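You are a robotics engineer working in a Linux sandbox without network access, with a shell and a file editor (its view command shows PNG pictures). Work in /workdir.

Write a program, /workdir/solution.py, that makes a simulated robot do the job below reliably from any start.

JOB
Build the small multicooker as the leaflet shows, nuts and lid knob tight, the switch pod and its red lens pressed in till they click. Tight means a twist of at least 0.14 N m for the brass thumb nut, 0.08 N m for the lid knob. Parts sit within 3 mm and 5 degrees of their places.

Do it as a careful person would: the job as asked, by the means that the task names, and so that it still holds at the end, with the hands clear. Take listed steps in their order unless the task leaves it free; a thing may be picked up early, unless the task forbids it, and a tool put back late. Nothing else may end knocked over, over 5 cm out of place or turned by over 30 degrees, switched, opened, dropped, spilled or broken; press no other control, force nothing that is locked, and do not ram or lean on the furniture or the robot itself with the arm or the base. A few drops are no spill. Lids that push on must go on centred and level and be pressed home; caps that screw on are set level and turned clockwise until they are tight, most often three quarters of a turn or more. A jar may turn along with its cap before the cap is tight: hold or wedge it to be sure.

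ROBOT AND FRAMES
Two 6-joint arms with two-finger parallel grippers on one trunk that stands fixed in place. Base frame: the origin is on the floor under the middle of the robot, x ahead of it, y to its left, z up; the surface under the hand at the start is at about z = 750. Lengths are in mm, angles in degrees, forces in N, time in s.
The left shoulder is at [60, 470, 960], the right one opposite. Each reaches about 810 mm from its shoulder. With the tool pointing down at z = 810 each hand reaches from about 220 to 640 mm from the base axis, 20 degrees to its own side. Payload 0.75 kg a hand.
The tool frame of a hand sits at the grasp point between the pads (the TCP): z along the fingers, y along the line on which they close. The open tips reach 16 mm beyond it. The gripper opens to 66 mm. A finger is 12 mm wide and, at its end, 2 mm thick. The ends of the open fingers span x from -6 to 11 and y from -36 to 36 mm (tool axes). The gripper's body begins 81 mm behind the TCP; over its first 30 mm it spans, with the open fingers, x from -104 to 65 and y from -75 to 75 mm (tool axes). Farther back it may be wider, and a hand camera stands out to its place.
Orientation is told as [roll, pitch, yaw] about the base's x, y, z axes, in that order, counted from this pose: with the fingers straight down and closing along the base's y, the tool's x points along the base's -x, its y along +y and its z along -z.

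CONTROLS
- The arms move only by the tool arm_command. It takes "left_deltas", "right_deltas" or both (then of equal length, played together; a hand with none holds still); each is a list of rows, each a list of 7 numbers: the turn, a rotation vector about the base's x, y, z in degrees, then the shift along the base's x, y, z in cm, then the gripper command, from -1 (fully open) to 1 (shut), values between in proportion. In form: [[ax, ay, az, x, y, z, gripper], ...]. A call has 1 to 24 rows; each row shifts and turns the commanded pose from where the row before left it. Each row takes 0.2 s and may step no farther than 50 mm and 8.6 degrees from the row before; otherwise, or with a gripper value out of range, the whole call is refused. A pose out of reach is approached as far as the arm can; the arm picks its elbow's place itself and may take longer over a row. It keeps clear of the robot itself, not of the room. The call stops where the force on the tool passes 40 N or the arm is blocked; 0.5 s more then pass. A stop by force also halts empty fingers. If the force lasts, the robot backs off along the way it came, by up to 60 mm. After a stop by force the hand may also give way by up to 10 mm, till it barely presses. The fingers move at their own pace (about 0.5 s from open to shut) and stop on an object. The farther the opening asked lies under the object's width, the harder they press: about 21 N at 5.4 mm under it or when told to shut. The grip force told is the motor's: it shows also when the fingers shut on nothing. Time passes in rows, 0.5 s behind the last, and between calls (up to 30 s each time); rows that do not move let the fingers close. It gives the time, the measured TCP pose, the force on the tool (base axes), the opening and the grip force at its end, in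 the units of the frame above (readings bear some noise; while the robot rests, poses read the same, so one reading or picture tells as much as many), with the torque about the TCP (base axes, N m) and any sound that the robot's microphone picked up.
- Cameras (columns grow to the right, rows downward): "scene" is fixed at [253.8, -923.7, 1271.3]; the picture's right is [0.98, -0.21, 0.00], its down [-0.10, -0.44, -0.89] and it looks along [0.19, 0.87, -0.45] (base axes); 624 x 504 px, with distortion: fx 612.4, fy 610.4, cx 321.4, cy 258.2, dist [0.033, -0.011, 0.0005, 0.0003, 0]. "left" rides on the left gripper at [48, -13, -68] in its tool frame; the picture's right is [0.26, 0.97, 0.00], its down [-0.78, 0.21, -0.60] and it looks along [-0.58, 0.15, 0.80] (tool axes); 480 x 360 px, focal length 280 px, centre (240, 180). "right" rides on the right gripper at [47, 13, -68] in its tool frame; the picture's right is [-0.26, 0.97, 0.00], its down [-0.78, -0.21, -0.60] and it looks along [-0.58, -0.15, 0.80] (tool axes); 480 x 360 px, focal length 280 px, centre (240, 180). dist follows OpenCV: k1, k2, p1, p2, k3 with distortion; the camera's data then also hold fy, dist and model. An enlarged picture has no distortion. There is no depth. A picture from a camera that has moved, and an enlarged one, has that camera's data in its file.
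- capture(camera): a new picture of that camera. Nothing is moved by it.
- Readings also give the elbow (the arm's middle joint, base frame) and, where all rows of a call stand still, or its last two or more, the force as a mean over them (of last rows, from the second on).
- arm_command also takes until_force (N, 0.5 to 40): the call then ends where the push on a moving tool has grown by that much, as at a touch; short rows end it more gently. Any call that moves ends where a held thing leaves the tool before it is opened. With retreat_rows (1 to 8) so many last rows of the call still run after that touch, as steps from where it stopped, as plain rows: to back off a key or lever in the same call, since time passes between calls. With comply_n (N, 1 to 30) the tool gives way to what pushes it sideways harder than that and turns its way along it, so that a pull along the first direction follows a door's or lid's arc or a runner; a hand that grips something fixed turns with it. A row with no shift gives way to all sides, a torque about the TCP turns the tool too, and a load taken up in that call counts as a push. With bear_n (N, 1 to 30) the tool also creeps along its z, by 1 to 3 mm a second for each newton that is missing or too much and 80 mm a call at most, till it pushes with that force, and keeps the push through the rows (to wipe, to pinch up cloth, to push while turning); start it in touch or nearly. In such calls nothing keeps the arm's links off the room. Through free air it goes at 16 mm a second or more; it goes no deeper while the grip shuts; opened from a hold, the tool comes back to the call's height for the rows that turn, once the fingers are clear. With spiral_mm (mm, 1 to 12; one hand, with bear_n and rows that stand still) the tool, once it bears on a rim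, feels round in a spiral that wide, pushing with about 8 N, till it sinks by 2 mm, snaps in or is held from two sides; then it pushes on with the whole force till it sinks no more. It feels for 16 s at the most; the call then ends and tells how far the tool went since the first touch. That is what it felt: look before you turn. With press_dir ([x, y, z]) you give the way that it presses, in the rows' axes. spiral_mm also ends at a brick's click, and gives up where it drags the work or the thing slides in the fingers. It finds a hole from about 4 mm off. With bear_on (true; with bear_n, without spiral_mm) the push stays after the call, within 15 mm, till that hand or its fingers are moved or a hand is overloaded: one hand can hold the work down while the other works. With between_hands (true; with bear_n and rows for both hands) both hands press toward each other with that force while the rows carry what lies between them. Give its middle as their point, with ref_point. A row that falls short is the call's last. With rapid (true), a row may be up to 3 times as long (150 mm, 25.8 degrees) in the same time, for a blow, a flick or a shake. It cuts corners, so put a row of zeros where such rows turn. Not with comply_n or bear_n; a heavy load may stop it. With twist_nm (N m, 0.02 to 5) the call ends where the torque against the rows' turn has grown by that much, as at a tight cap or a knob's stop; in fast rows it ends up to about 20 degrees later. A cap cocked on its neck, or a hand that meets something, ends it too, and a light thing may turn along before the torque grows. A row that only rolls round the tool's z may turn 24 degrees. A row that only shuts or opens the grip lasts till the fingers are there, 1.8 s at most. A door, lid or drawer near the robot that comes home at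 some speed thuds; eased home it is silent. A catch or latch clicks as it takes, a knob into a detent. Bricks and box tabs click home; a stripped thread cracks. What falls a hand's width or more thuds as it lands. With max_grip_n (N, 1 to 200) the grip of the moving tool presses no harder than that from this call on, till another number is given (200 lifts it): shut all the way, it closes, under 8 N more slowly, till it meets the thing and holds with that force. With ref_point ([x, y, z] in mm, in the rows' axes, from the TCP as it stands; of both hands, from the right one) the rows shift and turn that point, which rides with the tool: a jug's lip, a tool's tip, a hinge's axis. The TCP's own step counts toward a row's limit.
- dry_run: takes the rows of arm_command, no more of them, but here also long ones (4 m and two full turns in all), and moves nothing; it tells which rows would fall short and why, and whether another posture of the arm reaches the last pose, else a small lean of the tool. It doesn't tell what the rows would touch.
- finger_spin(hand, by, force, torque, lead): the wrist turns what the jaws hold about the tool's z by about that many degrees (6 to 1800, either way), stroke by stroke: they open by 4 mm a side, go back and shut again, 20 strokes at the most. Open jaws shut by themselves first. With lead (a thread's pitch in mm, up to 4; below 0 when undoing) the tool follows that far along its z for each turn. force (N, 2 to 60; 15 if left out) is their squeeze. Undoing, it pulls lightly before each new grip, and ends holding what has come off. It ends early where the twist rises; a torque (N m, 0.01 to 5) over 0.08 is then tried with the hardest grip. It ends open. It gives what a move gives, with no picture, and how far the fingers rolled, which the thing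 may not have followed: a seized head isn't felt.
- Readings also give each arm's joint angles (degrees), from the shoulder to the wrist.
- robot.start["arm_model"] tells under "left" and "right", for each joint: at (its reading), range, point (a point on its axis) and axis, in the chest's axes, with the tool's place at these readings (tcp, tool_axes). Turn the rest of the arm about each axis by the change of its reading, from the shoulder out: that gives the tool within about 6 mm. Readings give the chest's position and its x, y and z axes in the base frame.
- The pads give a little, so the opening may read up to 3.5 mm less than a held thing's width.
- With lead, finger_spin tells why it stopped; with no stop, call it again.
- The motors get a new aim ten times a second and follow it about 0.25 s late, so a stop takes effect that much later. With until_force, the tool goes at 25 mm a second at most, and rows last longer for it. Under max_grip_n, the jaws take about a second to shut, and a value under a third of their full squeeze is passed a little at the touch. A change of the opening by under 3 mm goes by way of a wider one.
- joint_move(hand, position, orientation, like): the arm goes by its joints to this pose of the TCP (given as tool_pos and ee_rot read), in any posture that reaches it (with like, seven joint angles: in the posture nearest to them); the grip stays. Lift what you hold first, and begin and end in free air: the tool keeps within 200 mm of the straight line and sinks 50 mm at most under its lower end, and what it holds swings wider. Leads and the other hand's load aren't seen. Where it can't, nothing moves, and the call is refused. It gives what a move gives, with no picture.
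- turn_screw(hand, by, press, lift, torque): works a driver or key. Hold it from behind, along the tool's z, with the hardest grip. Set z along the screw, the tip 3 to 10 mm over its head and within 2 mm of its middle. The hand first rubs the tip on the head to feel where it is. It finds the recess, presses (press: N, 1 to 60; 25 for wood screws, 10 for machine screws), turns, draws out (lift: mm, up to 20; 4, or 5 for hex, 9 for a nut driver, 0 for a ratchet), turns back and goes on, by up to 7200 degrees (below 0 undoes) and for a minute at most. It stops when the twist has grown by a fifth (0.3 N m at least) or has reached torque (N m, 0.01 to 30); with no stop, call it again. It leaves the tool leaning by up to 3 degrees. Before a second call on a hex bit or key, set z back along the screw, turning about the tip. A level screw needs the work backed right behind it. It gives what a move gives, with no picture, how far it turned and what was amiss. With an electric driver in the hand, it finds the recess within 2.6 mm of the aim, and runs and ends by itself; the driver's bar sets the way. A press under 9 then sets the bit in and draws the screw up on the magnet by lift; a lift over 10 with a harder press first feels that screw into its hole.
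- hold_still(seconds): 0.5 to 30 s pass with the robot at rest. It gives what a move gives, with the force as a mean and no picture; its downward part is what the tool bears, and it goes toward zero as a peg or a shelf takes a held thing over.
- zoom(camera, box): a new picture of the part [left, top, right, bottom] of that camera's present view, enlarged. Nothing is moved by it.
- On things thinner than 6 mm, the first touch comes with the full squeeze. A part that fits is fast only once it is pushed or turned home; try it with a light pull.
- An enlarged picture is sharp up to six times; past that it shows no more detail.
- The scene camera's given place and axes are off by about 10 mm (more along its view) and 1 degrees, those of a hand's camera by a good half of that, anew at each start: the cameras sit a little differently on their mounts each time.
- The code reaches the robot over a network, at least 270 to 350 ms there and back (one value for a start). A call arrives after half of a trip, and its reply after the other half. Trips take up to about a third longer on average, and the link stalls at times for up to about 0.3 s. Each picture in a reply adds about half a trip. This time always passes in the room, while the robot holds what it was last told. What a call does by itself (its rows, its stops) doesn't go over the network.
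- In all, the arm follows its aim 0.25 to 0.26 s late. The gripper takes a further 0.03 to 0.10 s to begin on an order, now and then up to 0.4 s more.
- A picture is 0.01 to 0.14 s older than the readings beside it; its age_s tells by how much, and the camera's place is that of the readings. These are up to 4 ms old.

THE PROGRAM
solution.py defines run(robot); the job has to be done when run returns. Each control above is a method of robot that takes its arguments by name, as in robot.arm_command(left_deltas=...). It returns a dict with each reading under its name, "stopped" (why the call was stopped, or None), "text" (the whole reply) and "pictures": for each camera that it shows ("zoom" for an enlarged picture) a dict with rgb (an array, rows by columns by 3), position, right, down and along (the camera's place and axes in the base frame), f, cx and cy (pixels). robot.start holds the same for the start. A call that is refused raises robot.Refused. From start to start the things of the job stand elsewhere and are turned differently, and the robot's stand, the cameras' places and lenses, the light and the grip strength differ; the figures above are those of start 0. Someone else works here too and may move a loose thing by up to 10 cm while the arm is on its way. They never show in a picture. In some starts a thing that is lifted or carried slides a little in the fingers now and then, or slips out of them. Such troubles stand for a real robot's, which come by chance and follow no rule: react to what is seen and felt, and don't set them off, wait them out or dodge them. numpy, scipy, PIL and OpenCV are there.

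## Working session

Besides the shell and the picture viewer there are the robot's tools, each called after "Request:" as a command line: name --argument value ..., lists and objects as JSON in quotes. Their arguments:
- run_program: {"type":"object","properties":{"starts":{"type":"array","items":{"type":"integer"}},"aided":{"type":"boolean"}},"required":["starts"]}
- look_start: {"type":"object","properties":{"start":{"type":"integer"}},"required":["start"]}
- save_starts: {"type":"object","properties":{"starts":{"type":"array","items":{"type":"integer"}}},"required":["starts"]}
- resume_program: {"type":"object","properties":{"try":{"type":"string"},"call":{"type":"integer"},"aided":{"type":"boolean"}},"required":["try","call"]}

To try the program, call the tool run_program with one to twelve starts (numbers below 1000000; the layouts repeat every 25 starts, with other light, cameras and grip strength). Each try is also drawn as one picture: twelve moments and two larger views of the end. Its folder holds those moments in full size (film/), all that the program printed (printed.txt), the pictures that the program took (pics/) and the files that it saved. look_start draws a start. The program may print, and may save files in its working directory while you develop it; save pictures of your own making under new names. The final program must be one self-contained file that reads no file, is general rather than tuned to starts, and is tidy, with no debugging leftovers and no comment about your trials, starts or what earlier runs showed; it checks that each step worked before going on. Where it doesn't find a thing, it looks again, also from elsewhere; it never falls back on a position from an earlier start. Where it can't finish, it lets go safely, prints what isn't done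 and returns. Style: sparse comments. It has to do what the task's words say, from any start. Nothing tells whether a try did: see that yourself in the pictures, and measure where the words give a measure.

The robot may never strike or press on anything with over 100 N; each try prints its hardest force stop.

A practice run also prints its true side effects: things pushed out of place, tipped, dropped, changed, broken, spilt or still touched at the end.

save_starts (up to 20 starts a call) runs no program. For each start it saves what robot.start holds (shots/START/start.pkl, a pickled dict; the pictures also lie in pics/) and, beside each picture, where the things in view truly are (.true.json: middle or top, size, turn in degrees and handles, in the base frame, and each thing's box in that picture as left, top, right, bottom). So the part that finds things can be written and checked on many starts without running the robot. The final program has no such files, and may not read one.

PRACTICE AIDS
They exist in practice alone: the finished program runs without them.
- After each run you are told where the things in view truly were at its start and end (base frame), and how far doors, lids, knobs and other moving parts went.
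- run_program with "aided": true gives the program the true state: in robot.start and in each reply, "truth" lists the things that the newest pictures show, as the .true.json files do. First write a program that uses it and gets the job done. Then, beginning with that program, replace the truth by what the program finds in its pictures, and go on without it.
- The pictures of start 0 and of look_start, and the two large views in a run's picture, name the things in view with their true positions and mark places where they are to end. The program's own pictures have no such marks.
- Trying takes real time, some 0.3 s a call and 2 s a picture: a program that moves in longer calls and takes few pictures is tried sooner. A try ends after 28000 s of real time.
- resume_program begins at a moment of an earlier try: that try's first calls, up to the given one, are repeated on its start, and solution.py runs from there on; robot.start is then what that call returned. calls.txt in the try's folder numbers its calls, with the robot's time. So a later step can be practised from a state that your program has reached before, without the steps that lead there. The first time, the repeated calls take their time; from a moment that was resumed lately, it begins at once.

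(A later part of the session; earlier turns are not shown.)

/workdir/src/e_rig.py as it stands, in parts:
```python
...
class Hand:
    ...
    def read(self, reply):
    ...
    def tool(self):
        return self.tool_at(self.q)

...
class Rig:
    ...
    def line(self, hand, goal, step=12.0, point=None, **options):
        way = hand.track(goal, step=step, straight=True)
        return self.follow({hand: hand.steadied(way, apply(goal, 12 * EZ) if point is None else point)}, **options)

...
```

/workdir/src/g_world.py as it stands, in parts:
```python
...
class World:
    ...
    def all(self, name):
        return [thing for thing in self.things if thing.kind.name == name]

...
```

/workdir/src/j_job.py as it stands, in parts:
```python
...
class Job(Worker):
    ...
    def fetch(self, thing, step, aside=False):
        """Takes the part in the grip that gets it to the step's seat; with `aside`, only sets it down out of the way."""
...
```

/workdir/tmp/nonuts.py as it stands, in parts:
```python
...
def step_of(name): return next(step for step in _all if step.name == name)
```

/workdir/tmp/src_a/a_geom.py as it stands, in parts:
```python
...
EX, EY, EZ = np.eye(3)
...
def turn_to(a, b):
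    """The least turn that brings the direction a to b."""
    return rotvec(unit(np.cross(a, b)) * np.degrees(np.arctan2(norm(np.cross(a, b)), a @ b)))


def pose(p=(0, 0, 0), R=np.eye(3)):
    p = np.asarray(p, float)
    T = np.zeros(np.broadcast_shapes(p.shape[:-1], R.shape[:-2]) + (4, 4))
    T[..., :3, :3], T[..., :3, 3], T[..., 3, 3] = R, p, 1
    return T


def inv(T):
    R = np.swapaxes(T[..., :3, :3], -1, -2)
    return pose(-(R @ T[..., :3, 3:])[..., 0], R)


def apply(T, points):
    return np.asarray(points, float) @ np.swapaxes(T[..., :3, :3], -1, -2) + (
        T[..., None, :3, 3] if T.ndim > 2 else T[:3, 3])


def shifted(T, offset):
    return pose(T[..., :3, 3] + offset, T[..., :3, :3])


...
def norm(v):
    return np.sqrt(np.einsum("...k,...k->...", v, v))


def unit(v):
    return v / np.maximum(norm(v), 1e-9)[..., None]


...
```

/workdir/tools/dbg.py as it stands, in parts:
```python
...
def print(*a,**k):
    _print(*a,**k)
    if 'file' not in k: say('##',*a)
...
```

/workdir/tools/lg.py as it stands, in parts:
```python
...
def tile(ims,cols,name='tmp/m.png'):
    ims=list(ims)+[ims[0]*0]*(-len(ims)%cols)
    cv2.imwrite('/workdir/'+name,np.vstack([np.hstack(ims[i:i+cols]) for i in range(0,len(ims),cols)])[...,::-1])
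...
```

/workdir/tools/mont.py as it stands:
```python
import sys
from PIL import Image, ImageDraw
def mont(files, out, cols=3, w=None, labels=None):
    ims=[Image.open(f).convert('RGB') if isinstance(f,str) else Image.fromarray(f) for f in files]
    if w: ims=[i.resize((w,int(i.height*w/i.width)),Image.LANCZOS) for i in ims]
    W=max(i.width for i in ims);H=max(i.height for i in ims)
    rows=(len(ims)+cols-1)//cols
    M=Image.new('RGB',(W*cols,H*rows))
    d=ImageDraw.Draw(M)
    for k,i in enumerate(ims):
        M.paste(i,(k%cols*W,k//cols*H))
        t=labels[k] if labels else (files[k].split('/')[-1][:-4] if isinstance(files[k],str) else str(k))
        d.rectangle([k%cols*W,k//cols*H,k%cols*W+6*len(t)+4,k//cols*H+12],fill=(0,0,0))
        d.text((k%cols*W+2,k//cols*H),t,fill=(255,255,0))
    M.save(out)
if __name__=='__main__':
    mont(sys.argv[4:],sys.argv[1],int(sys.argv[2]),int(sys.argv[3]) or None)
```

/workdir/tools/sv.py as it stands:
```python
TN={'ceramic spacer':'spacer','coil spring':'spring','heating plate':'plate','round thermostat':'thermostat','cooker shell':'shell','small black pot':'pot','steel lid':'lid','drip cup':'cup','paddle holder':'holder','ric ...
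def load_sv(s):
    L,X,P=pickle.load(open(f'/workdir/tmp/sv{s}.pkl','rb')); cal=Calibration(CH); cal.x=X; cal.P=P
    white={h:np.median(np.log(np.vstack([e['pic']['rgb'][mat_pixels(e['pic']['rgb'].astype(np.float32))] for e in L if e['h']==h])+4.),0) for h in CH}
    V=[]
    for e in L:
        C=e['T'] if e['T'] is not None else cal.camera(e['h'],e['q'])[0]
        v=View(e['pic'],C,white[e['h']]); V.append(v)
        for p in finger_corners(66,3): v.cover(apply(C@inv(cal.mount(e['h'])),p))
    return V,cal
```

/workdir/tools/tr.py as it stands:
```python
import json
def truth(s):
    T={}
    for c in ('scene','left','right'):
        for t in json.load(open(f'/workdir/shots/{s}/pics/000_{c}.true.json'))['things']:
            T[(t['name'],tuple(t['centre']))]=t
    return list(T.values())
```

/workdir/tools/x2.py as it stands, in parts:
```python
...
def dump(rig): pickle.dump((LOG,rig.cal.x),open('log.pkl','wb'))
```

```bash
cd /workdir && cat src/j_job.py; cat tools/dbg.py tools/build.py tmp/nonuts.py
```

```text
# ---------------------------------------------------------------- the job

class Thread:
    """The twist that a screwed part needs, its turns, the finger tips' height over its seat and how far they press down."""

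    def __init__(self, twist, turns, tips, press):
        self.twist, self.turns, self.tips, self.press = twist, turns, tips, press


class Step:
    """A part, the part that takes it and its seat there.

    `entry` is the height over the seat at which it goes in, `free` that at which it is let go.
    """

    def __init__(self, name, parent, seat, entry, free=0.0, thread=None, click=False):
        self.name, self.parent, self.seat, self.entry = name, parent, pose(seat), entry
        self.free, self.thread, self.click = free, thread, click


STEPS = [Step("spring", "base", (0, 0, 20.0), 5),
         *[Step("spacer", "base", (*post, 20.0), 27) for post in POSTS],
         Step("plate", "base", (0, 0, 34.0), 13),
         *[Step("nut", "base", (*post, 39.0), 8, 6.3, Thread(0.14, 6.3, 11.5, 0)) for post in POSTS],
         Step("thermostat", "plate", (0, 0, -10.1), 12, 9),
         Step("shell", "base", (0, 0, 20.0), 7),
         Step("pod", "base", (-108, 0, 12.0), 9.5, 4, click=True),
         Step("lens", "pod", (0, 0, 40.0), 6, 3, click=True),
         Step("pot", "shell", (0, 0, 28.3), 60),
         Step("lid", "pot", (0, 0, 70.0), 6),
         Step("knob", "lid", (0, 0, 31.7), 9.3, 7, Thread(0.08, 6.3, 15.0, 8)),
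         Step("cup", "shell", (0, 101.8, 30.8), 15),
         Step("holder", "shell", (0, -101.85, 30.8), 15),
         Step("paddle", "holder", (0, 0, 2.0), 44)]


def step_of(name):
    return next(step for step in STEPS if step.name == name)


def seat_in_base(name):
    return np.eye(4) if name == "base" else seat_in_base(step_of(name).parent) @ step_of(name).seat


@functools.lru_cache(None)
def cooker(count):
    """The shape of the base with so many parts on it."""
    parts = [(BASE, np.zeros(3))] + [(KINDS[s.name].shape, (seat_in_base(s.parent) @ s.seat)[:3, 3]) for s in STEPS[:count]]
    return Shape(*[piece.moved(offset) for shape, offset in parts for piece in shape.pieces])


class Screwing:
    """A part that has been set on its thread: the hand that turns it, that hand's first pose and the degrees left."""

    def __init__(self, step, hand):
        self.step, self.hand, self.thing, self.tool = step, hand, hand.held, hand.tool
        self.left, self.caught = 360.0 * step.thread.turns, False


class Job(Worker):
    """Builds the cooker."""

    def __init__(self, robot):
        super().__init__(robot)
        self.site, self.kept, self.done = None, [], 0
        self.screwing, self.adrift, self.trusted = None, False, False

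    @property
    def base(self):
        return self.world.all("base")[0]

    def seat(self, step):
        return self.world.all(step.parent)[0].T @ step.seat

    # ---- getting over setbacks

    def insist(self, action, *arguments):
        """Does something, and tries again after a setback."""
        for left in range(8, -1, -1):
            try:
                return action(*arguments)
            except Exception as setback:
                print("Setback: %s" % setback)
                if not left:
                    raise
                self.regain()

    def regain(self):
        """Takes the hands back from what they were at, and notes what they have lost."""
        for hand in self.hands:
            where = apply(hand.tool, TIP)
            if self.screwing and hand is self.screwing.hand:
                hand.held = None
            elif hand.held and not hand.gripping:
                hand.held.lose(where)
                hand.held = None
            if hand.held is None and hand.width == 0:
                self.rig.set_fingers(hand, hand.opening + SPARE, slack=True)
            if self.world and self.world.room(arm_balls(hand, hand.tool, carried_balls(hand)), [hand.held], 20.0).min() < 15:
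                self.rig.line(hand, shifted(hand.tool, 25 * EZ) if hand.held else hover(hand.tool), 8.0, touching=True)

    def find_again(self):
        """Looks for the cooker if it seems to have moved, and for the parts that are lost."""
        world, base, things = self.world, self.base, self.world.things
        if self.adrift:
            whole = Thing(Kind("cooker", cooker(self.done), 1, []))
            world.things, world.obstacles[1:] = [t for t in things if not t.built] + [whole], [(whole.shape, base.T)]
            try:
                self.find([whole], [], base.T[:3, 3])
            finally:
                world.things, world.obstacles[1:] = things, []
            self.shift_cooker(gap(base.T, whole.T), base.T[:3, 3])
            self.adrift, self.trusted, base.built = False, True, self.done > 0
        for thing in things:
            if thing.T is None:
                self.find([thing], [], thing.last)

    # ---- fetching

    def fetch(self, thing, step, aside=False):
        """Takes the part in the grip that gets it to the step's seat; with `aside`, only sets it down out of the way."""
        for _ in range(10):
            planner = Planner(self.world, self.hands, thing, self.kept)
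            if planner.first[0].min() == np.inf:
                self.clear(*planner.blockers())
                continue
            seat = self.site @ seat_in_base(step.name) if aside else self.seat(step)
            move = planner.plan(shifted(seat, step.free * EZ), step.entry - step.free + 12, step.thread is not None, aside)
            if planner.holder or self.pick(thing, move):
                if move.final:
                    return move
                self.lay(thing, move)
                if aside:
                    return None
        raise Setback("the %s does not get nearer to its place" % thing.kind.name)

    def clear(self, things, outline):
        """Sets these things down outside the outline."""
        kept, self.kept = self.kept, self.kept + [outline]
        try:
            for thing in things:
                self.fetch(thing, step_of(thing.kind.name), True)
        finally:
            self.kept = kept

    def place_base(self):
        """Slides the base to where one arm can work all round it."""
        world, base = self.world, self.base
        self.site = choose_site(world, self.hands)
        self.kept = [apply(self.site, np.r_[ring_points(125, 0, 24), BASE.points[::20]])]
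        for _ in range(12):
            if norm(gap(base.T, self.site)) < 8:
                self.site, base.built = base.T, True
                return
            way = np.vstack([apply(T, BASE.points[::20]) for T in (base.T, self.site)])
            crowd = [t for t in world.things if t.kind.name not in ("base", "paddle") and in_the_way(t, base.T, self.site[None])[0]]
            if crowd:
                self.clear(sorted(crowd, key=lambda t: t.shape.radius)[:1], way)
            else:
                self.slide(base)
        raise Setback("the base does not get to its place")

    def slide(self, base):
        planner, whole = Planner(self.world, self.hands, base, self.kept), gap(base.T, self.site)
        costs = np.array([planner.options(nudged(base.T, whole * share))[0][0] for share in np.linspace(0, 1, 7)])
        costs = costs[0] + np.maximum.accumulate(costs)[2:] + np.linspace(16, 0, 5)[:, None, None]
        demand(costs.min() < np.inf, "no hand can slide the base")
        k, h, g = np.unravel_index(costs.argmin(), costs.shape)
        hand, goal = self.hands[h], nudged(base.T, whole * (k + 2) / 6)
        if self.pick(base, Move(hand, planner.grips[g], goal, True)):
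            try:
                self.line(hand, goal @ inv(hand.hold), 10.0, touching=True)
            finally:
                self.release(hand)
                base.T = pose(np.r_[base.T[:2, 3], MAT_Z], rot(2, heading(base.T[:3, 0])))
            self.confirm(base, hand)

    # ---- fitting

    def shows(self, fit):
        """Whether enough of the cooker is in sight to go by the fit; if it is, the cooker has to be there."""
        self.adrift = fit.length > 250 and fit.share < 0.28 and not self.trusted
        demand(not self.adrift, "the cooker is not where it was")
        return fit.length > 250 and fit.share > 0.28

    def find_cooker(self, views, others, count):
        """Measures the base with so many parts on it as a whole."""
        T = self.base.T
        others = [(shape, U) for shape, U in others if not any(t.built and t.T is U for t in self.world.things)]
        stayed, moved = (snap(cooker(count), views, T, spread_of([0.2, 0.2, 0.4 * k], [k, k, 0.6]), others, 1.6 * k) for k in (1, 4))
        fit = moved if moved.share > stayed.share + 0.07 else stayed
        if self.shows(fit):
            self.shift_cooker(gap(T, fit.T), T[:3, 3])

    def find_parent(self, step, views, others):
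        """Measures the part that has the step's seat, and lets all that is built follow it; returns the seat's pose."""
        parent = self.world.all(step.parent)[0]
        others = [(shape, T) for shape, T in others if shape is not parent.shape]
        spread = about(spread_of([0.25, 0.25, 0.5], [1.0, 1.0, 0.5]), parent.T, self.seat(step)[:3, 3])
        fit = snap(parent.shape, views, parent.T, spread, others, 2.0)
        if fit.length < 150 or fit.share < 0.3:
            return self.seat(step)
        self.shift_cooker(gap(parent.T, fit.T), parent.T[:3, 3])
        return fit.T @ step.seat

    def shift_cooker(self, change, pivot):
        for thing in self.world.things:
            if thing.built:
                thing.T = nudged(thing.T, change * [0, 0, 1, 1, 1, 0], pivot)

    def line_up(self, step, hand):
        """Brings the held part just over its seat, looking at both; returns the pose that it is to get."""
        thing, radius, planned = hand.held, hand.held.shape.radius + 10, hand.hold
        for look in range(4):
            views = [self.look(hand)] if look == 0 or radius > 50 else []
            if radius <= 50:
                views.append(self.look_closely(hand, apply(hand.tool @ hand.hold, thing.kind.middle) - 5 * EZ, radius))
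            self.size_up(hand, views[-1:], self.world.solids([thing]))
            slide = hand.hold @ inv(planned)
            demand(norm(turn_of(slide[:3, :3])) < 6 and norm(apply(slide, TIP) - TIP) < 3.5, "the %s has slid in the fingers" % step.name)
            T = hand.tool @ hand.hold
            if look == 0:
                self.find_cooker(views, self.world.solids([thing]) + [(thing.shape, T)], self.done)
            seat = thing.kind.matched(self.find_parent(step, views, self.world.solids([thing]) + [(thing.shape, T)]), T)
            if step.thread:
                seat = pose(seat[:3, 3], turn_to(hand.tool[:3, 2], -EZ) @ T[:3, :3])
            over = shifted(seat, (step.entry + 4) * EZ)
            if look and norm(gap(T, over) * [1, 1, 1, 1, 1, 0.5]) < 2.5:
                break
            self.line(hand, over @ inv(hand.hold), 6.0, point=over[:3, 3])
        return seat

    def lower(self, hand, seat, height, step=2.5):
        """Presses the held part toward this height over the seat; returns the height that it gets to."""
        goal = shifted(seat, height * EZ)
        self.line(hand, goal @ inv(hand.hold), step, point=goal[:3, 3], touching=True)
        return (hand.tool @ hand.hold)[2, 3] - seat[2, 3]

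    def wiggle(self, hand, seat, height, radius):
        """As `lower`, but circling about the seat."""
        sway = 0 if hand.held.kind.round else np.degrees(0.7 * radius / hand.held.shape.radius)
        Ts = [nudged(seat, np.r_[0, 0, sway * np.sin(2.5 * a), radius * np.cos(a), radius * np.sin(a), height])
              for a in np.linspace(0, 2 * np.pi, 11)] + [shifted(seat, height * EZ)]
        stopped = self.rig.follow({hand: hand.readings_for(np.array(Ts) @ inv(hand.hold))}, touching=True)
        demand(not stopped, stopped)
        return (hand.tool @ hand.hold)[2, 3] - seat[2, 3]

    def insert(self, step, hand):
        """Lowers the held part onto its seat; one that clicks is pressed harder and harder till it does."""
        rig, seat = self.rig, self.line_up(step, hand)
        rig.sounds = []
        for height in [step.entry - 4.5] * int(step.entry - step.free > 7) + [step.free - 2]:
            reached = self.lower(hand, seat, height, 2.5 if height > step.entry - 15 else 5.0)
            limit = max(height + 3.3, step.entry - 10)
            for radius in (1.2, 2.4):
                if reached > limit and not rig.latched:
                    reached = self.wiggle(hand, seat, height, radius)
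            demand(reached < limit + 0.5 or rig.latched, "the %s does not go in" % step.name)
        for depth in range(2, 21, 3):
            if step.click and (not rig.latched or ("pop" in rig.sounds and depth < 15)):
                self.lower(hand, seat, -depth)
        demand(rig.latched or not step.click, "the %s does not click" % step.name)

    # ---- screwing

    def roll_range(self, hand, tool):
        """The angles between which the wrist is free to roll with the tool at this pose."""
        angles, spin = np.arange(-160, 161, 10.0), hand.chain.side * hand.readings_for(tool)[5]
        balls = arm_balls(hand, tool @ pose(R=rot(2, angles - spin)), BODY_BALLS)[:, :len(BODY_BALLS)]
        barred = angles[self.world.room(balls).min(1) < 3]
        return barred[barred < spin].max(initial=-170) + 10, barred[barred > spin].min(initial=170) - 10

    def regrip(self, work, spin, offset):
        """Lets go of the part on its thread, rolls to `spin` and grips it anew.

        The part comes to lie `offset` from the wrist's axis, toward the middle of the pads.
        """
        step, hand, thing = work.step, work.hand, work.thing
        self.rig.set_fingers(hand, hand.grip.opening, slack=True)
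        hand.held = None
        self.rig.roll(hand, spin, 23)
        seat = self.seat(step)
        T = thing.T = shifted(seat, max(work.left, 0) / 360 * EZ)
        views = [self.look_closely(hand, thing.middle, thing.shape.radius + 11)]
        fit = snap(thing.shape, views, T, about(spread_of(0.5, [2.5, 2.5, 0.7]), T, T[:3, 3]), (), 4.0)
        if fit.share > 0.35:
            self.shift_cooker(gap(T, fit.T) * [0, 0, 0, 1, 1, 0], T[:3, 3])
            thing.T = pose(np.r_[fit.T[:2, 3], T[2, 3]])
            work.caught |= work.left < 360 * (step.thread.turns - 1.2)
        elif not work.caught:
            self.screwing = None
            raise Setback("the %s does not show on its thread" % step.name)
        R = turn_to(hand.tool[:3, 2], -EZ) @ hand.tool[:3, :3]
        self.settle(hand, pose(np.r_[thing.T[:2, 3], seat[2, 3] + step.thread.tips] - R @ [offset, 0, TIP[2]], R), 6.0, 1.2)
        self.rig.set_fingers(hand, 0, slack=True)
        demand(hand.gripping, "the fingers missed the %s" % step.name)
        hand.held, hand.hold = thing, inv(hand.tool) @ thing.T
        if step.thread.press:
            self.line(hand, shifted(hand.tool, -step.thread.press * EZ), 4.0, touching=True)

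    def screw(self, work):
        """Turns the part down stroke by stroke till the twist rises, then tightens it."""
        hand, thread, rig = work.hand, work.step.thread, self.rig
        (low, high), idle, firm = self.roll_range(hand, work.tool), [0.05], 0
        if hand.held is None:
            self.travel(hand, shifted(work.tool, 30 * EZ))
            self.find_cooker([self.look(hand)], self.world.solids(), self.done)
            self.regrip(work, low, 1.5)
        while True:
            before = hand.spin
            stopped = rig.roll(hand, high, 23 if work.left - (high - before) > 250 else 12, twist_nm=0.04)
            work.left -= hand.spin - before
            idle += [] if stopped else [hand.twist]
            for _ in range(4 if stopped or work.left < -400 else 0):
                self.regrip(work, min(hand.spin, high - 36), TIP[0])
                twists = []
                while len(twists) < 6 and max(twists, default=0) < 1.5 * thread.twist:
                    rig.roll(hand, hand.spin + 6, 2)
                    twists.append(hand.twist - np.median(idle))
                firm += max(twists) > 1.1 * thread.twist
                if firm > 1:
                    return
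                if max(twists) < 0.6 * thread.twist:
                    break
            demand(work.left > -1100, "the %s does not get tight" % work.step.name)
            self.regrip(work, low, 1.5)

    # ---- the whole

    def inspect(self, step, thing, hand):
        """Makes sure that the part lies on its seat, with a look from elsewhere in case of doubt."""
        views = []
        for look in range(2):
            if look:
                hand, _ = self.look_at(thing.middle, 130 + thing.shape.radius, [unit(thing.middle - hand.camera[:3, 3])])
            views.append(self.look(hand))
            if thing.shape.radius < 50:
                views.append(self.look_closely(hand, thing.middle, thing.shape.radius + 14))
            self.find_cooker(views, self.world.solids([thing]), self.done + 1)
            seat, others = thing.kind.matched(self.seat(step), thing.T), self.world.solids([thing])
            Ts = [shifted(seat, EZ * height) for height in np.arange(0, min(step.entry, 30) + 3, 4.0)]
            fit = max((snap(thing.shape, views, T, about(spread_of(2, [1, 1, 2.5]), T, apply(T, thing.kind.middle)), others, 2.0)
                       for T in Ts), key=lambda f: f.share)
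            off = gap(seat, fit.T)
            thing.T = fit.T
            if fit.share > 0.35 and norm(off[3:] * [1, 1, 0.6]) < 2.6 and norm(off[:3]) < 4.5:
                thing.T, thing.built = shifted(self.seat(step), off[3:] * [1, 1, 0]), True
                return
        raise Setback("the %s is not on its seat" % step.name)

    def build(self, step):
        self.find_again()
        if not self.base.built:
            self.place_base()
        if self.screwing is None:
            loose = [thing for thing in self.world.all(step.name) if not thing.built]
            held = [hand.held for hand in self.hands if hand.held in loose]
            thing = (held or sorted(loose, key=lambda t: norm(t.middle - self.seat(step)[:3, 3])))[0]
            move = self.fetch(thing, step)
            hand = move.hand
            self.travel(hand, shifted(move.goal, (step.entry - step.free + 12) * EZ) @ inv(hand.hold))
            self.insert(step, hand)
            self.screwing = Screwing(step, hand) if step.thread else None
        if self.screwing:
            hand, thing = self.screwing.hand, self.screwing.thing
            self.screw(self.screwing)
        self.release(hand)
        demand(self.rig.latched or not step.click, "the %s has come loose again" % step.name)
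        self.inspect(step, thing, hand)
        self.screwing, self.trusted = None, False

    def work(self):
        if self.world is None:
            self.insist(self.survey)
        for step in STEPS[self.done:]:
            self.insist(self.build, step)
            self.done += 1

    def withdraw(self):
        """Sets down what is still held, and parks both hands."""
        for hand in self.hands:
            if hand.held:
                self.fetch(hand.held, step_of(hand.held.kind.name), True)
        for hand in self.hands if self.world else ():
            self.travel(hand, parking(hand))


def run(robot):
    job = Job(robot)
    try:
        job.work()
        print("The multicooker is built.")
    except Exception as setback:
        print("Not done: %s (%s)" % (", ".join(step.name for step in STEPS[job.done:]), setback))
        job.regain()
    try:
        job.insist(job.withdraw)
    except Exception as setback:
        print("The hands are not parked (%s)" % setback)
import pickle as _pk, time as _tm, base64 as _b64, traceback as _tb
class Quit(BaseException): pass
def quit_(): raise Quit()
LOG=[]; NOW=[0]; CALL=[0]; STOP=99; RESUME=None
np.set_printoptions(suppress=True,precision=1,linewidth=200)
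_out=open('trace.txt','w')
def say(*a): print('%4d'%CALL[0],*a,file=_out,flush=True)
_print=print
def print(*a,**k):
    _print(*a,**k)
    if 'file' not in k: say('##',*a)
class Counting:
    def __init__(s,r): s._r=r; s.start=r.start; s.Refused=r.Refused
    def __getattr__(s,n):
        def f(**k):
            CALL[0]+=1; r=getattr(s._r,n)(**k); s.last=r; NOW[0]=r.get('time_s',NOW[0])
            if r.get('stopped'): say('STOPPED',n,r['stopped'])
            snd=[l for l in r['text'].split('\n') if any(w in l.lower() for w in ('sound','heard','click','thud','crack'))]
            if snd: say('SOUND',repr(r.get('heard')))
            return r
        return f
def state(job):
    W=job.world
    return dict(call=CALL[0],x=job.rig.cal.x,P=job.rig.cal.P,hands=[((h.aim,h.lessons),h.drift,h.width,job.white[h],W.things.index(h.held) if h.held else None,h.hold,(h.grip.T,h.grip.width) if h.grip else None) for h in job.hands],origin=W.origin,things=[(t.T,t.built) for t in W.things],leaflet=W.leaflet.corners if W.leaflet else None,site=job.site,kept=job.kept,done=job.done,lens={n:{k:(v if k!='rgb' else v.shape) for k,v in p.items()} for n,p in job.rig.robot.start['pictures'].items()},model=job.rig.robot.start['arm_model'])
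def restore(job,S):
    job.rig.cal.x,job.rig.cal.P=S['x'],S['P']; W=job.world=World(S['origin']); W.leaflet=Block(PALE,S['leaflet']) if S['leaflet'] is not None else None
    for t,(T,b) in zip(W.things,S['things']): t.T,t.built=T,b
    for h,(aim,drift,width,white,held,hold,grip) in zip(job.hands,S['hands']):
        (h.aim,h.lessons),h.drift,h.width,job.white[h],h.hold=aim,drift,width,white,hold; h.taken=hold; h.held=None if held is None else W.things[held]; h.grip=Grip(*grip) if grip else None
    job.site,job.kept,job.done=S['site'],S['kept'],S['done']; CALL[0]=S['call']
def hook(cls,name,after=None,before=None):
    f=getattr(cls,name)
    def g(self,*a,**k):
        c=before(self,*a,**k) if before else None
        r=f(self,*a,**k)
        if after: after(self,r,c,*a,**k)
        return r
    setattr(cls,name,g)
def save(job,tag):
    _pk.dump(state(job),open('state_%d.pkl'%CALL[0],'wb')); say('=====',tag,'t=%.0f cpu=%.0f wall=%.0f'%(NOW[0],_tm.process_time(),_tm.time()-T0))
def _view(self,v,c,hand,picture,camera):
    v.call=CALL[0]; W=self.world
    LOG.append(dict(call=picture.get('call',CALL[0]),hand=hand.name,camera=camera,f=v.f,middle=v.middle,white=v.white,opening=hand.opening,tool=camera@inv(self.rig.cal.mount(hand.name)),held=W.things.index(hand.held) if hand.held else None,hold=hand.hold,q=hand.q,things=[t.T for t in W.things] if W else None))
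hook(Worker,'view_of',_view)
hook(Rig,'shoot',lambda s,r,c,*a,**k:r.update(call=CALL[0]))
hook(Worker,'travel',lambda s,r,c,h,G:say('travel',h.name,G[:3,3].round(),'err',gap(G,h.tool)))
hook(Worker,'settle',lambda s,r,c,h,*a,**k:say('  settle',r,CALL[0]-c),lambda *a,**k:CALL[0])
hook(Worker,'confirm',lambda s,r,c,t,h:say('confirm',t.kind.name,r,gap(c,t.T),'tilt %.0f'%tilt_of(t.T),'drift',gap(inv(h.drift)@h.tool,h.tool)),lambda s,t,h:t.T)
hook(Worker,'size_up',lambda s,r,c,h,*a:say('  size_up %.2f'%r.share,'len %d'%r.length,gap(inv(h.grip.T),h.hold),'open %.1f'%h.opening))
hook(Worker,'pick',lambda s,r,c,t,m:say('picked',r,'open %.1f of %.1f'%(m.hand.opening,m.grip.width)),lambda s,t,m:say('PICK',t.kind.name,m.hand.name,t.middle.round(),'tilt %.0f'%(180-tilt_of(t.T@m.grip.T)),'->','seat' if m.final else m.goal[:3,3].round(),'tilt %.0f'%(180-tilt_of(m.goal@m.grip.T))))
hook(Worker,'find',lambda s,r,c,ts,*a:say('found',[(t.kind.name,*t.middle.round().astype(int).tolist(),round(tilt_of(t.T))) for t in ts]))
hook(Job,'build',lambda s,r,c,st:say('built',st.name),lambda s,st:(save(s,st.name),s.done<STOP or quit_()))
hook(Job,'place_base',lambda s,r,c:say('site',s.site[:3,3],heading(s.site[:3,0]).round(1),'origin',s.world.origin),lambda s:save(s,'base'))
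_demand=demand
import sys as _sys
def _tr(fr,ev,arg):
    if ev=='call' and fr.f_code.co_name=='inspect':
        def loc(fr,ev,arg):
            L=fr.f_locals
            if 'off' in L and L['off'] is not LASTOFF[0]: LASTOFF[0]=L['off']; say('inspect %.2f'%L['fit'].share,L['off'])
            return loc
        return loc
LASTOFF=[None]
_inspect=Job.inspect
def _insp(s,*a):
    _sys.settrace(_tr)
    try: return _inspect(s,*a)
    finally: _sys.settrace(None)
Job.inspect=_insp
hook(Job,'find_cooker',lambda s,r,c,*a:say('  cooker %.2f/%.2f'%(SNAPS[-2].share,SNAPS[-1].share),'len %d'%LAST[0].length,gap(c,SNAPS[-2].T),gap(c,LAST[0].T)),lambda s,*a:s.world.all('base')[0].T)
STRICT=99; SETBACKS=[0]
def _strict(s):
    SETBACKS[0]+=1
    if SETBACKS[0]>STRICT: raise Quit()
def _strict2(s):
    e=_sys.exc_info()[1]
    if isinstance(e,Quit): raise e
    if not isinstance(e,Setback): say(_tb.format_exc()[-1200:])
    _strict(s)
hook(Job,'regain',None,_strict2)
hook(Job,'line_up',lambda s,r,c,st,h:say('lined up',gap(r,h.tool@h.hold)))
hook(Job,'wiggle',lambda s,r,c,h,seat,z,rad:say('  wiggle',rad,z,gap(seat,h.tool@h.hold),h.force))
_refine=refine; LAST=[None]
def refine(*a,**k):
    LAST[0]=_refine(*a,**k); return LAST[0]
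hook(Job,'find_parent',lambda s,r,c,st,*a:say('  parent %.2f'%LAST[0].share,'len %d'%LAST[0].length,gap(c,r)),lambda s,st,*a:s.world.all(st.parent)[0].T@st.seat)
def _line(s,r,c,h,G,*a,**k):
    if k.get('touching'): say('  touch',gap(G,h.tool),'F',h.force)
hook(Rig,'line',_line)
JL=[]
def _fb(s,ways,**k): return {h:(h.q,h.aim)+h.rows_for(w) for h,w in ways.items()}
def _fa(s,r,c,ways,**k):
    for h,w in ways.items(): JL.append(dict(call=CALL[0],hand=h.name,q0=c[h][0],aim0=c[h][1],rows=c[h][2],aim=c[h][3],at=c[h][4],way=w,q=h.q,learnt=h.aim,k=k,stopped=r,held=h.held is not None,t=NOW[0]))
hook(Rig,'follow',_fa,_fb)
_detect=detect
def detect(w,t,*a,**k):
    r=_detect(w,t,*a,**k)
    if r[0]<.45: say('  detect',t.kind.name,'%.2f'%r[0],None if r[1] is None else r[1][:3,3].round())
    return r
_search=search
def search(w,kind,views,spot,others,before=None):
    r=_search(w,kind,views,spot,others,before)
    if before is not None and r[1]: say('  search %.2f share %.2f'%(r[0],r[1].share))
    return r
def run(robot):
    global T0; T0=_tm.time()
    robot=Counting(robot)
    if RESUME:
        S=_pk.loads(_b64.b64decode(RESUME)); robot.start=dict(robot.start,arm_model=S['model'],pictures={n:dict(p,rgb=np.zeros(p['rgb'],np.uint8)) for n,p in S['lens'].items()})
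    job=Job(robot)
    if RESUME: restore(job,S)
    try: main(job)
    except Setback as e: print('Not done:',e)
    except Quit: pass
    except Exception: print(_tb.format_exc()[-900:])
    finally:
        _pk.dump(LOG,open('log.pkl','wb')); _pk.dump(JL,open('joints.pkl','wb'))
        if job.world: save(job,'end')
        _print('done',job.done,'calls',CALL[0],'t=%.0f cpu=%.0f wall=%.0f'%(NOW[0],_tm.process_time(),_tm.time()-T0))
def main(job):
    try: job.work()
    except Exception as e: print('Not done:',e); job.regain()
    job.insist(job.withdraw)
hook(Rig,'roll',lambda s,r,c,h,to,pace,**k:(pace<23 or k) and say('  roll %.0f->%.0f tw %.2f'%(c,h.spin,h.twist),'open',h.opening,'F',h.force),lambda s,h,*a,**k:h.spin)
hook(Job,'regrip',lambda s,r,c,w,spin,off:say('regrip %.2f'%LAST[0].share,'h %.1f'%(w.left/360),'z %.1f'%(LAST[0].T[2,3]-c[2,3]),'moved',gap(c,s.seat(w.step))[3:5],'in hand',w.hand.hold[:3,3],w.hand.opening,'t %.0f'%NOW[0]),lambda s,w,*a:s.seat(w.step))
_snap=snap; SNAPS=[]
def snap(*a,**k):
    SNAPS.append(_snap(*a,**k)); return SNAPS[-1]
import sys,glob,base64
src=''.join(open(f).read() for f in sorted(glob.glob('/workdir/src/*.py')))
for extra in sys.argv[1:]:
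    if extra.endswith('.pkl'): src+='\nRESUME=%r\n'%base64.b64encode(open(extra,'rb').read())
    elif '=' in extra: src+='\n'+extra+'\n'
    else: src+='\n\n'+open(extra).read()
open('/workdir/solution.py','w').write(src)
compile(src,'solution.py','exec'); print(len(src.splitlines()),'lines')
_all=list(STEPS); del STEPS[5:8]
def step_of(name): return next(step for step in _all if step.name == name)
```

```bash
cd /workdir && cat runs/030_start0/trace.txt | tail -40; echo; cat runs/032_start0/trace.txt | tail -40; ls runs/032_start0; cat tools/show.py; cat tools/ed.py; cat tools/dev.py
```

```text
 245 ===== pot t=0 cpu=3 wall=0
 245 PICK pot right [ 561. -160.  799.] tilt 16 -> seat tilt 17
 248 travel right [ 491. -132.  902.] err [ 0.   0.2 -0.  -2.3 -0.7  0.4]
 249 confirm pot True [-0.8 -0.3  0.  -1.7 -1.5  2.6] tilt 1 drift [-0.   0.   0.  -0.1 -0.2  0. ]
 250   settle [-0.1  2.4  0.8] 1
 253   settle [-1.  -0.5 -0.7] 3
 254 picked True open 4.4 of 3.0
 255 travel right [349.  54. 964.] err [-0.6  0.4  0.1 -2.  -0.4 -2.8]
 256   size_up 0.62 len 755 [ 1.6  1.7  2.   7.8 -0.3 -3.6] open 4.3
 256   cooker 0.41/0.40 len 1541 [-0.  -0.1 -0.4  0.5 -0.2 -0.4] [ 0.1 -0.4 -0.6  0.6 -0.6 -0.1]
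 256   parent 0.61 len 443 [-0.4  0.1  0.  -2.4 -0.   0.3]
 258   size_up 0.63 len 745 [ 1.8  2.   2.3  8.7 -0.4 -4.4] open 4.3
 258   parent 0.62 len 403 [-0.1  0.1 -0.  -0.4  0.7  0. ]
 260   size_up 0.64 len 756 [ 1.7  2.   2.3  8.5 -0.2 -4.2] open 4.3
 260   parent 0.65 len 398 [-0.1  0.2 -0.   0.1  0.3 -0.2]
 262   size_up 0.64 len 745 [ 1.2  1.1  2.2  6.9  0.5 -3.5] open 4.3
 262   parent 0.52 len 376 [-0.   0.  -0.   0.4  0.7 -0.1]
 262 lined up [ 0.5  0.9 -0.  -1.9  1.1 64.8]
 263   touch [-0.2 -0.2 -0.3  1.8 -1.2  0.8] F [ 5.   8.6 -0.1]
 264   touch [ 0.2  0.   0.1 -0.3 -0.8  2.2] F [-0.3 -0.1  2.1]
 266   touch [ 0.4 -0.3 -0.1  1.8  0.5  2.5] F [ 0.7  0.9 -2.2]
 268   cooker 0.44/0.45 len 2040 [ 0.2 -0.5 -0.1  1.8 -0.2 -0.9] [-0.1 -0.5 -0.6  1.9 -1.5 -1.2]
 268 inspect 0.51 [-3.   0.3  0.1 -1.4 -4.   2.2]
 270 travel left [394. 107. 979.] err [ 0.  -0.  -0.3 -1.  -0.8  0.2]
 271   cooker 0.39/0.50 len 4656 [-0.4 -0.6  0.6  0.6 -0.5  0.5] [-0.1  0.1  1.5 -0.2  1.7 -0.9]
 271 inspect 0.61 [-2.   0.6  0.1 -1.1 -1.6 -0.9]
 271 built pot
 271 ===== lid t=550 cpu=12 wall=81
 271 PICK lid right [ 341. -390.  784.] tilt 30 -> seat tilt 30
 273 travel right [ 328. -367.  856.] err [ 0.1  0.2 -0.6 -2.  -3.2 -2.7]
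 274 confirm lid True [ 0.4  0.1 -0.  -0.2 -0.  -0.3] tilt 0 drift [ 0.  -0.   0.   0.2  0.2  0. ]
 275   settle [-0.9  1.7 -1.2] 1
 276   settle [ 0.1  0.7 -0.6] 1
 277 picked True open 21.2 of 22.2
 279 travel right [409.  83. 937.] err [-0.4  0.6  0.2  0.  -1.3 -3.8]
 280   size_up 0.66 len 724 [ 0.  -0.2 -0.   0.3 -0.3 -0.5] open 21.2
 280 ## Setback: the cooker does not show
 280 ===== end t=576 cpu=14 wall=117

 271 ===== lid t=0 cpu=2 wall=0
 271 PICK lid right [ 341. -390.  784.] tilt 30 -> seat tilt 30
 273 travel right [ 328. -367.  855.] err [-0.1  0.3 -0.6 -2.  -3.4 -3. ]
 274 confirm lid True [ 0.3  0.1 -0.  -0.3 -0.1 -0.3] tilt 0 drift [-0.  -0.   0.   0.2  0.1  0.1]
 275   settle [-0.6  1.3 -1.8] 1
 276   settle [0.6 0.5 0.6] 1
 277 picked True open 21.0 of 22.2
 279 travel right [409.  83. 937.] err [-0.4  0.5 -0.   0.1 -0.9 -3.5]
 280   size_up 0.61 len 760 [ 0.2  0.  -0.1  3.4 -0.4  5. ] open 21.2
 280 ## Setback: the lid has slid in the fingers
 281   touch [ 0.   0.2 -0.1  0.4  0.6  2. ] F [-2.1 -2.  -3.9]
 281 ===== lid t=576 cpu=4 wall=36
 282 travel right [409.  83. 943.] err [-0.5  0.4 -0.1  0.9 -1.2 -1. ]
 283   size_up 0.62 len 760 [ 0.2 -0.  -0.1  3.4 -0.5  5. ] open 21.2
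 283   cooker 0.00/0.00 len 0 [0. 0. 0. 0. 0. 0.] [0. 0. 0. 0. 0. 0.]
 283   parent 0.00 len 0 [0. 0. 0. 0. 0. 0.]
 285   size_up 0.60 len 757 [ 0.2 -0.  -0.1  3.3 -0.5  5.2] open 21.2
 285   parent 0.00 len 0 [0. 0. 0. 0. 0. 0.]
 285 lined up [-0.3  0.3 -0.   1.  -0.9 10.2]
 286   touch [ 0.4 -0.4 -0.   1.2  0.4  6.4] F [3.6 6.4 0.3]
 287   wiggle 1.2 -2.0 [ 0.6 -0.4  0.3  1.   1.2  3.2] [3.4 5.5 0.6]
 288   wiggle 2.4 -2.0 [ 0.6 -0.2  0.2  0.1  0.7  2.1] [6.4 7.8 1. ]
 288 ## Setback: the lid does not go in
 288 ===== end t=592 cpu=6 wall=83
calls.txt
film
film.png
joints.pkl
log.pkl
pics
printed.txt
solution.py
state_271.pkl
state_281.pkl
state_288.pkl
trace.txt
# show.py RUN call call ... : pictures with the model as believed at the next picture (suffix r = raw)
exec(open('/workdir/tools/dev.py').read())
L,S=load_run(sys.argv[1]); ks=sorted(L); ims=[]
for a in sys.argv[2:]:
    k=int(a.rstrip('rb')); e=L[k]; nx=[L[j] for j in ks if j>k and L[j]['things'] and norm(gap(L[j]['camera'],e['camera']))>1e-3]
    it=[] if a.endswith('r') else items_of(e,None if a.endswith('b') else nx[0] if nx else dict(things=[t for t,_ in S['things']],held=None))
    ims.append(label(overlay(view_of(e),it,k=1),a))
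tile(ims,min(3,len(ims)))
def sub(f,a,b,n=1):
    f=f if '/' in f else __import__('glob').glob('/workdir/src/'+f+'_*.py')[0]
    s=open(f).read(); assert s.count(a)>=1,(f,a); open(f,'w').write(s.replace(a,b,n))
def between(f,a,b,new):
    f=f if '/' in f else __import__('glob').glob('/workdir/src/'+f+'_*.py')[0]
    s=open(f).read(); i=s.index(a); j=s.index(b,i) if b else len(s); open(f,'w').write(s[:i]+new+s[j:])
import sys,pickle,json,glob,os
sys.path.insert(0,'/workdir/tools')
for _f in sorted(glob.glob('/workdir/src/*.py')): exec(compile(open(_f).read(),_f,'exec'))
np.set_printoptions(suppress=True,precision=2,linewidth=200)
from mont import mont
from tr import truth
CH={'left':Chain(-1,[60,470,960]),'right':Chain(1,[60,-470,960])}
def picq(h,p): return CH[h].inverse(pose(p['position'],Rotation.from_matrix(np.array([p['right'],p['down'],p['along']]).T).as_matrix())@inv(MOUNTS[h]))
exec(open('/workdir/tools/draw.py').read())
exec(open('/workdir/tools/tune.py').read())
exec(open('/workdir/tools/plot.py').read())
exec(open('/workdir/tools/sv.py').read())
exec(open('/workdir/tools/lg.py').read())
```

View /workdir/start0/pics/000_scene.png

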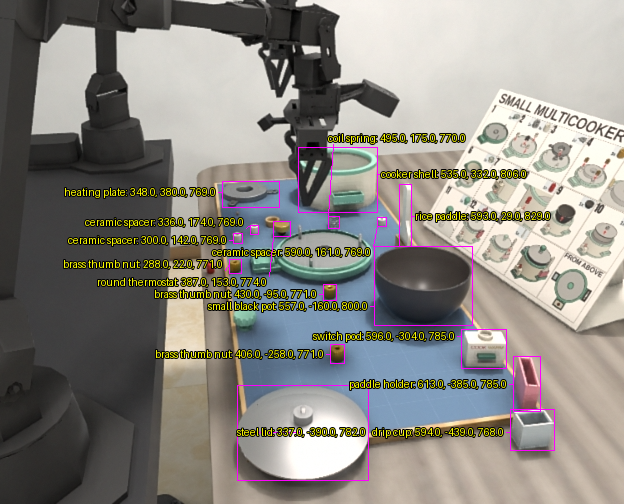

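```bash
cd /workdir && python tools/show.py 030_start0 249 256 262 268 271 280 && cat tools/lg.py tools/tr.py
```

```text
NAMES=[k.name for k in KINDS.values() for _ in range(COUNTS[k.name])]
def load_run(d):
    d=glob.glob('/workdir/runs/'+d)[0]; L=pickle.load(open(d+'/log.pkl','rb')); out={}
    st=sorted(glob.glob(d+'/state_*.pkl'),key=lambda f:int(f.split('_')[-1][:-4])); S=pickle.load(open(st[-1],'rb')) if st else None
    fs=[f for f in sorted(glob.glob(d+'/pics/*.png'),key=lambda f:int(os.path.basename(f).split('_')[0])) if not os.path.basename(f).startswith('000')]
    cs=[int(l.split()[0]) for l in open(d+'/calls.txt') if l.split()[-1] in ('capture','zoom')]
    m=dict(zip(cs[::-1],fs[::-1]))
    for e in L:
        if e['call'] in m: e['file']=m[e['call']]; e['dir']=d; out[e['call']]=e
    return out,S
def pic_of(e): return dict(rgb=np.ascontiguousarray(cv2.imread(e['file'])[...,::-1]),f=e['f'],cx=e['middle'][0],cy=e['middle'][1])
def view_of(e):
    v=View(pic_of(e),e['camera'],e['white'])
    if e['held'] is not None: v.hiders=[(FINGER,e['tool']@np.diag([1,s,1,1])@pose(EY*(e['opening']+1)/2)) for s in (1,-1)]
    else:
        for c in finger_corners(e['opening'],2.): v.cover(apply(e['tool'],c))
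    return v
def items_of(e,nxt=None):
    Ts=list((nxt or e)['things'] or [])
    if e['held'] is not None: Ts[e['held']]=e['tool']@(nxt if nxt and nxt['held']==e['held'] else e)['hold']
    return [(KINDS[n].shape,T) for n,T in zip(NAMES,Ts) if T is not None]
def tile(ims,cols,name='tmp/m.png'):
    ims=list(ims)+[ims[0]*0]*(-len(ims)%cols)
    cv2.imwrite('/workdir/'+name,np.vstack([np.hstack(ims[i:i+cols]) for i in range(0,len(ims),cols)])[...,::-1])
def label(im,t): cv2.putText(im,str(t),(5,20),0,.6,(255,255,0),2); return im
import json
def truth(s):
    T={}
    for c in ('scene','left','right'):
        for t in json.load(open(f'/workdir/shots/{s}/pics/000_{c}.true.json'))['things']:
            T[(t['name'],tuple(t['centre']))]=t
    return list(T.values())
```

View /workdir/tmp/m.png

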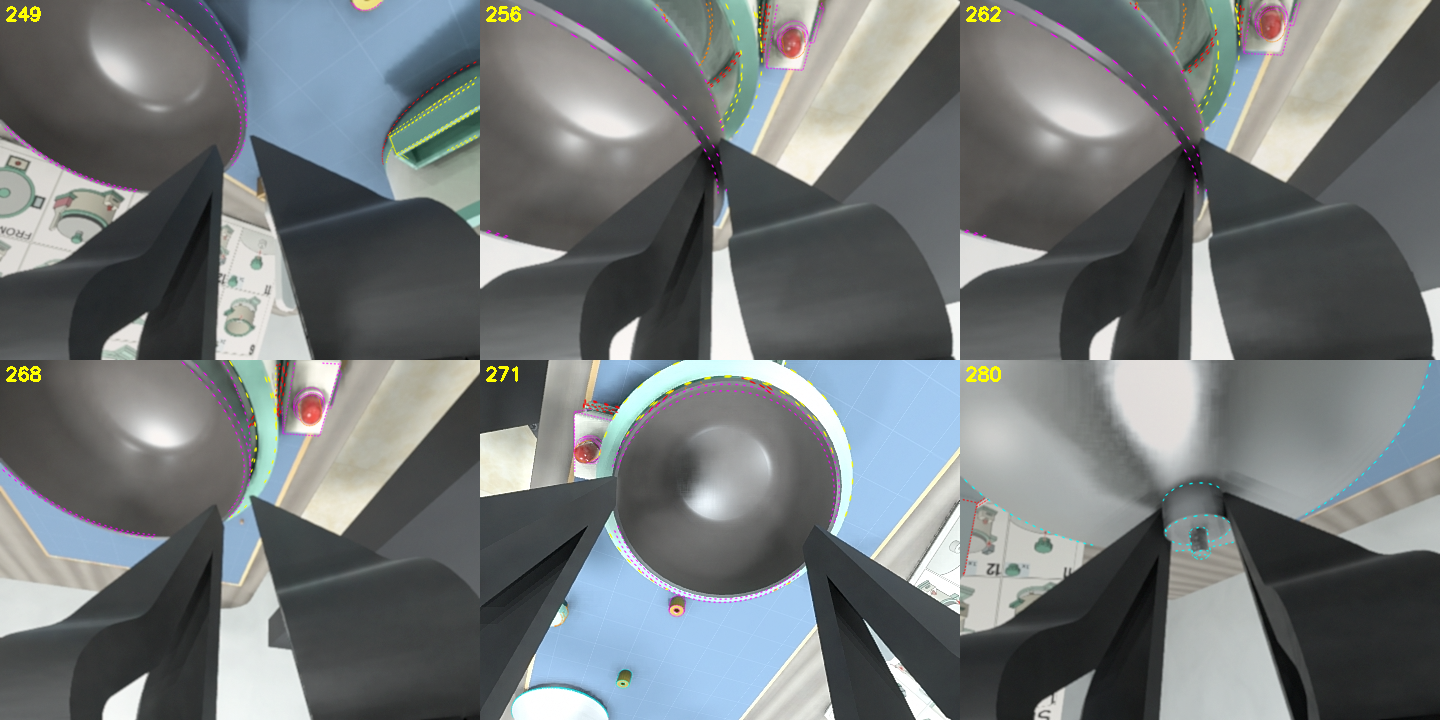

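```bash
cd /workdir && cat > tmp/x_lid.py <<'EOF'
def main(job):
    lid=job.world.all('lid')[0]; st=step_of('lid')
    mv=job.fetch(lid,st); h=mv.hand; R=job.rig
    cam=np.array([253.8,-923.7,1271.3])
    P=np.array([400,-400,1080.])
    T=h.tool@h.hold
    job.line(h,shifted(h.tool,[0,0,150]),20.0)
    d=unit(cam-P); n=unit(EZ-d*(d@EZ))
    out=[]
    for extra in (0,-12):
        nn=unit(n+d*np.tan(np.radians(extra)))
        G=pose(P,turn_to(T[:3,2],nn)@T[:3,:3])
        job.line(h,G@inv(h.hold),20.0)
        pic=R.robot.capture(camera='scene')['pictures']['scene']
        C=pose(pic['position'],np.array([pic['right'],pic['down'],pic['along']]).T)
        p=apply(inv(C),P+15*nn); u,v=p[:2]/p[2]*pic['f']+[pic['cx'],pic['cy']]
        z=R.robot.zoom(camera='scene',box=[u-104,v-84,u+104,v+84])['pictures']['zoom']
        out.append((z,h.tool@h.hold))
        z=R.robot.zoom(camera='scene',box=[u-104,v-42,u,v+42])['pictures']['zoom']
        out.append((z,h.tool@h.hold))
    _pk.dump(out,open('lid.pkl','wb'))
EOF
python tools/build.py tools/dbg.py runs/030_start0/state_271.pkl tmp/nonuts.py tmp/x_lid.py
```

```text
2428 lines
```

Request:
resume_program --try "030_start0" --call 271

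```text
start 0: the program ran to its end; ended at 578 s after 15 calls; force stops 0; side effects: rc lid is still touched; picture: runs/033_start0/film.png
truly, at the start (base frame, mm): ceramic spacer middle [336.0, 174.0, 769.0], turned -58.0 degrees; ceramic spacer middle [300.0, 142.0, 769.0], turned -96.0 degrees; ceramic spacer middle [590.0, 161.0, 769.0], turned 115.0 degrees; coil spring middle [495.0, 175.0, 770.0], turned 6.0 degrees; heating plate middle [348.0, 380.0, 769.0], turned -90.0 degrees; round thermostat middle [387.0, 153.0, 774.0], turned 61.0 degrees; cooker shell middle [535.0, 332.0, 806.0], turned -90.0 degrees; small black pot middle [557.0, -160.0, 800.0], turned -166.0 degrees; steel lid middle [337.0, -390.0, 782.0], turned -115.0 degrees; drip cup middle [594.0, -439.0, 768.0], turned -92.0 degrees; paddle holder middle [613.0, -385.0, 785.0], turned -19.0 degrees; rice paddle middle [593.0, 29.0, 829.0], turned -90.0 degrees; brass thumb nut middle [430.0, -95.0, 771.0], turned 12.0 degrees; brass thumb nut middle [288.0, 22.0, 771.0], turned -64.0 degrees; brass thumb nut middle [406.0, -258.0, 771.0], turned 176.0 degrees; switch pod middle [596.0, -304.0, 785.0], turned -12.0 degrees
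truly, at the end (base frame, mm): cooker shell middle [407.0, 89.0, 826.0], turned -78.0 degrees; small black pot middle [407.0, 91.0, 848.0], turned -114.0 degrees; steel lid middle [401.0, -390.0, 1095.0], turned -116.0 degrees; drip cup middle [594.0, -439.0, 768.0], turned -92.0 degrees; paddle holder middle [613.0, -385.0, 785.0], turned -19.0 degrees; rice paddle middle [593.0, 29.0, 829.0], turned -90.0 degrees; brass thumb nut middle [430.0, -95.0, 771.0], turned 12.0 degrees; brass thumb nut middle [406.0, -258.0, 771.0], turned 176.0 degrees; switch pod middle [298.0, 67.0, 797.0], turned -80.0 degrees; pilot lens middle [301.0, 67.0, 825.0], turned -74.0 degrees; lid knob middle [290.0, -157.0, 774.0], turned 53.0 degrees
done 10 calls 286 t=576 cpu=6 wall=48
```

```bash
cd /workdir && cat > tmp/x1.py <<'EOF'
exec(open('/workdir/tools/dev.py').read())
o=pickle.load(open('runs/033_start0/lid.pkl','rb'))
tile([z['rgb'] for z,_ in o],2)
for z,T in o:
    print(z['f'],z['cx'],z['cy'],norm(T[:3,3]-z['position']))
EOF
python tmp/x1.py
```

```text
1833.1 205.1 542.0 579.1026399169328
3662.6 408.7 833.1 579.1026399169328
1832.2 205.2 540.7 577.8114276247954
3662.6 408.7 830.6 577.8114276247954
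```

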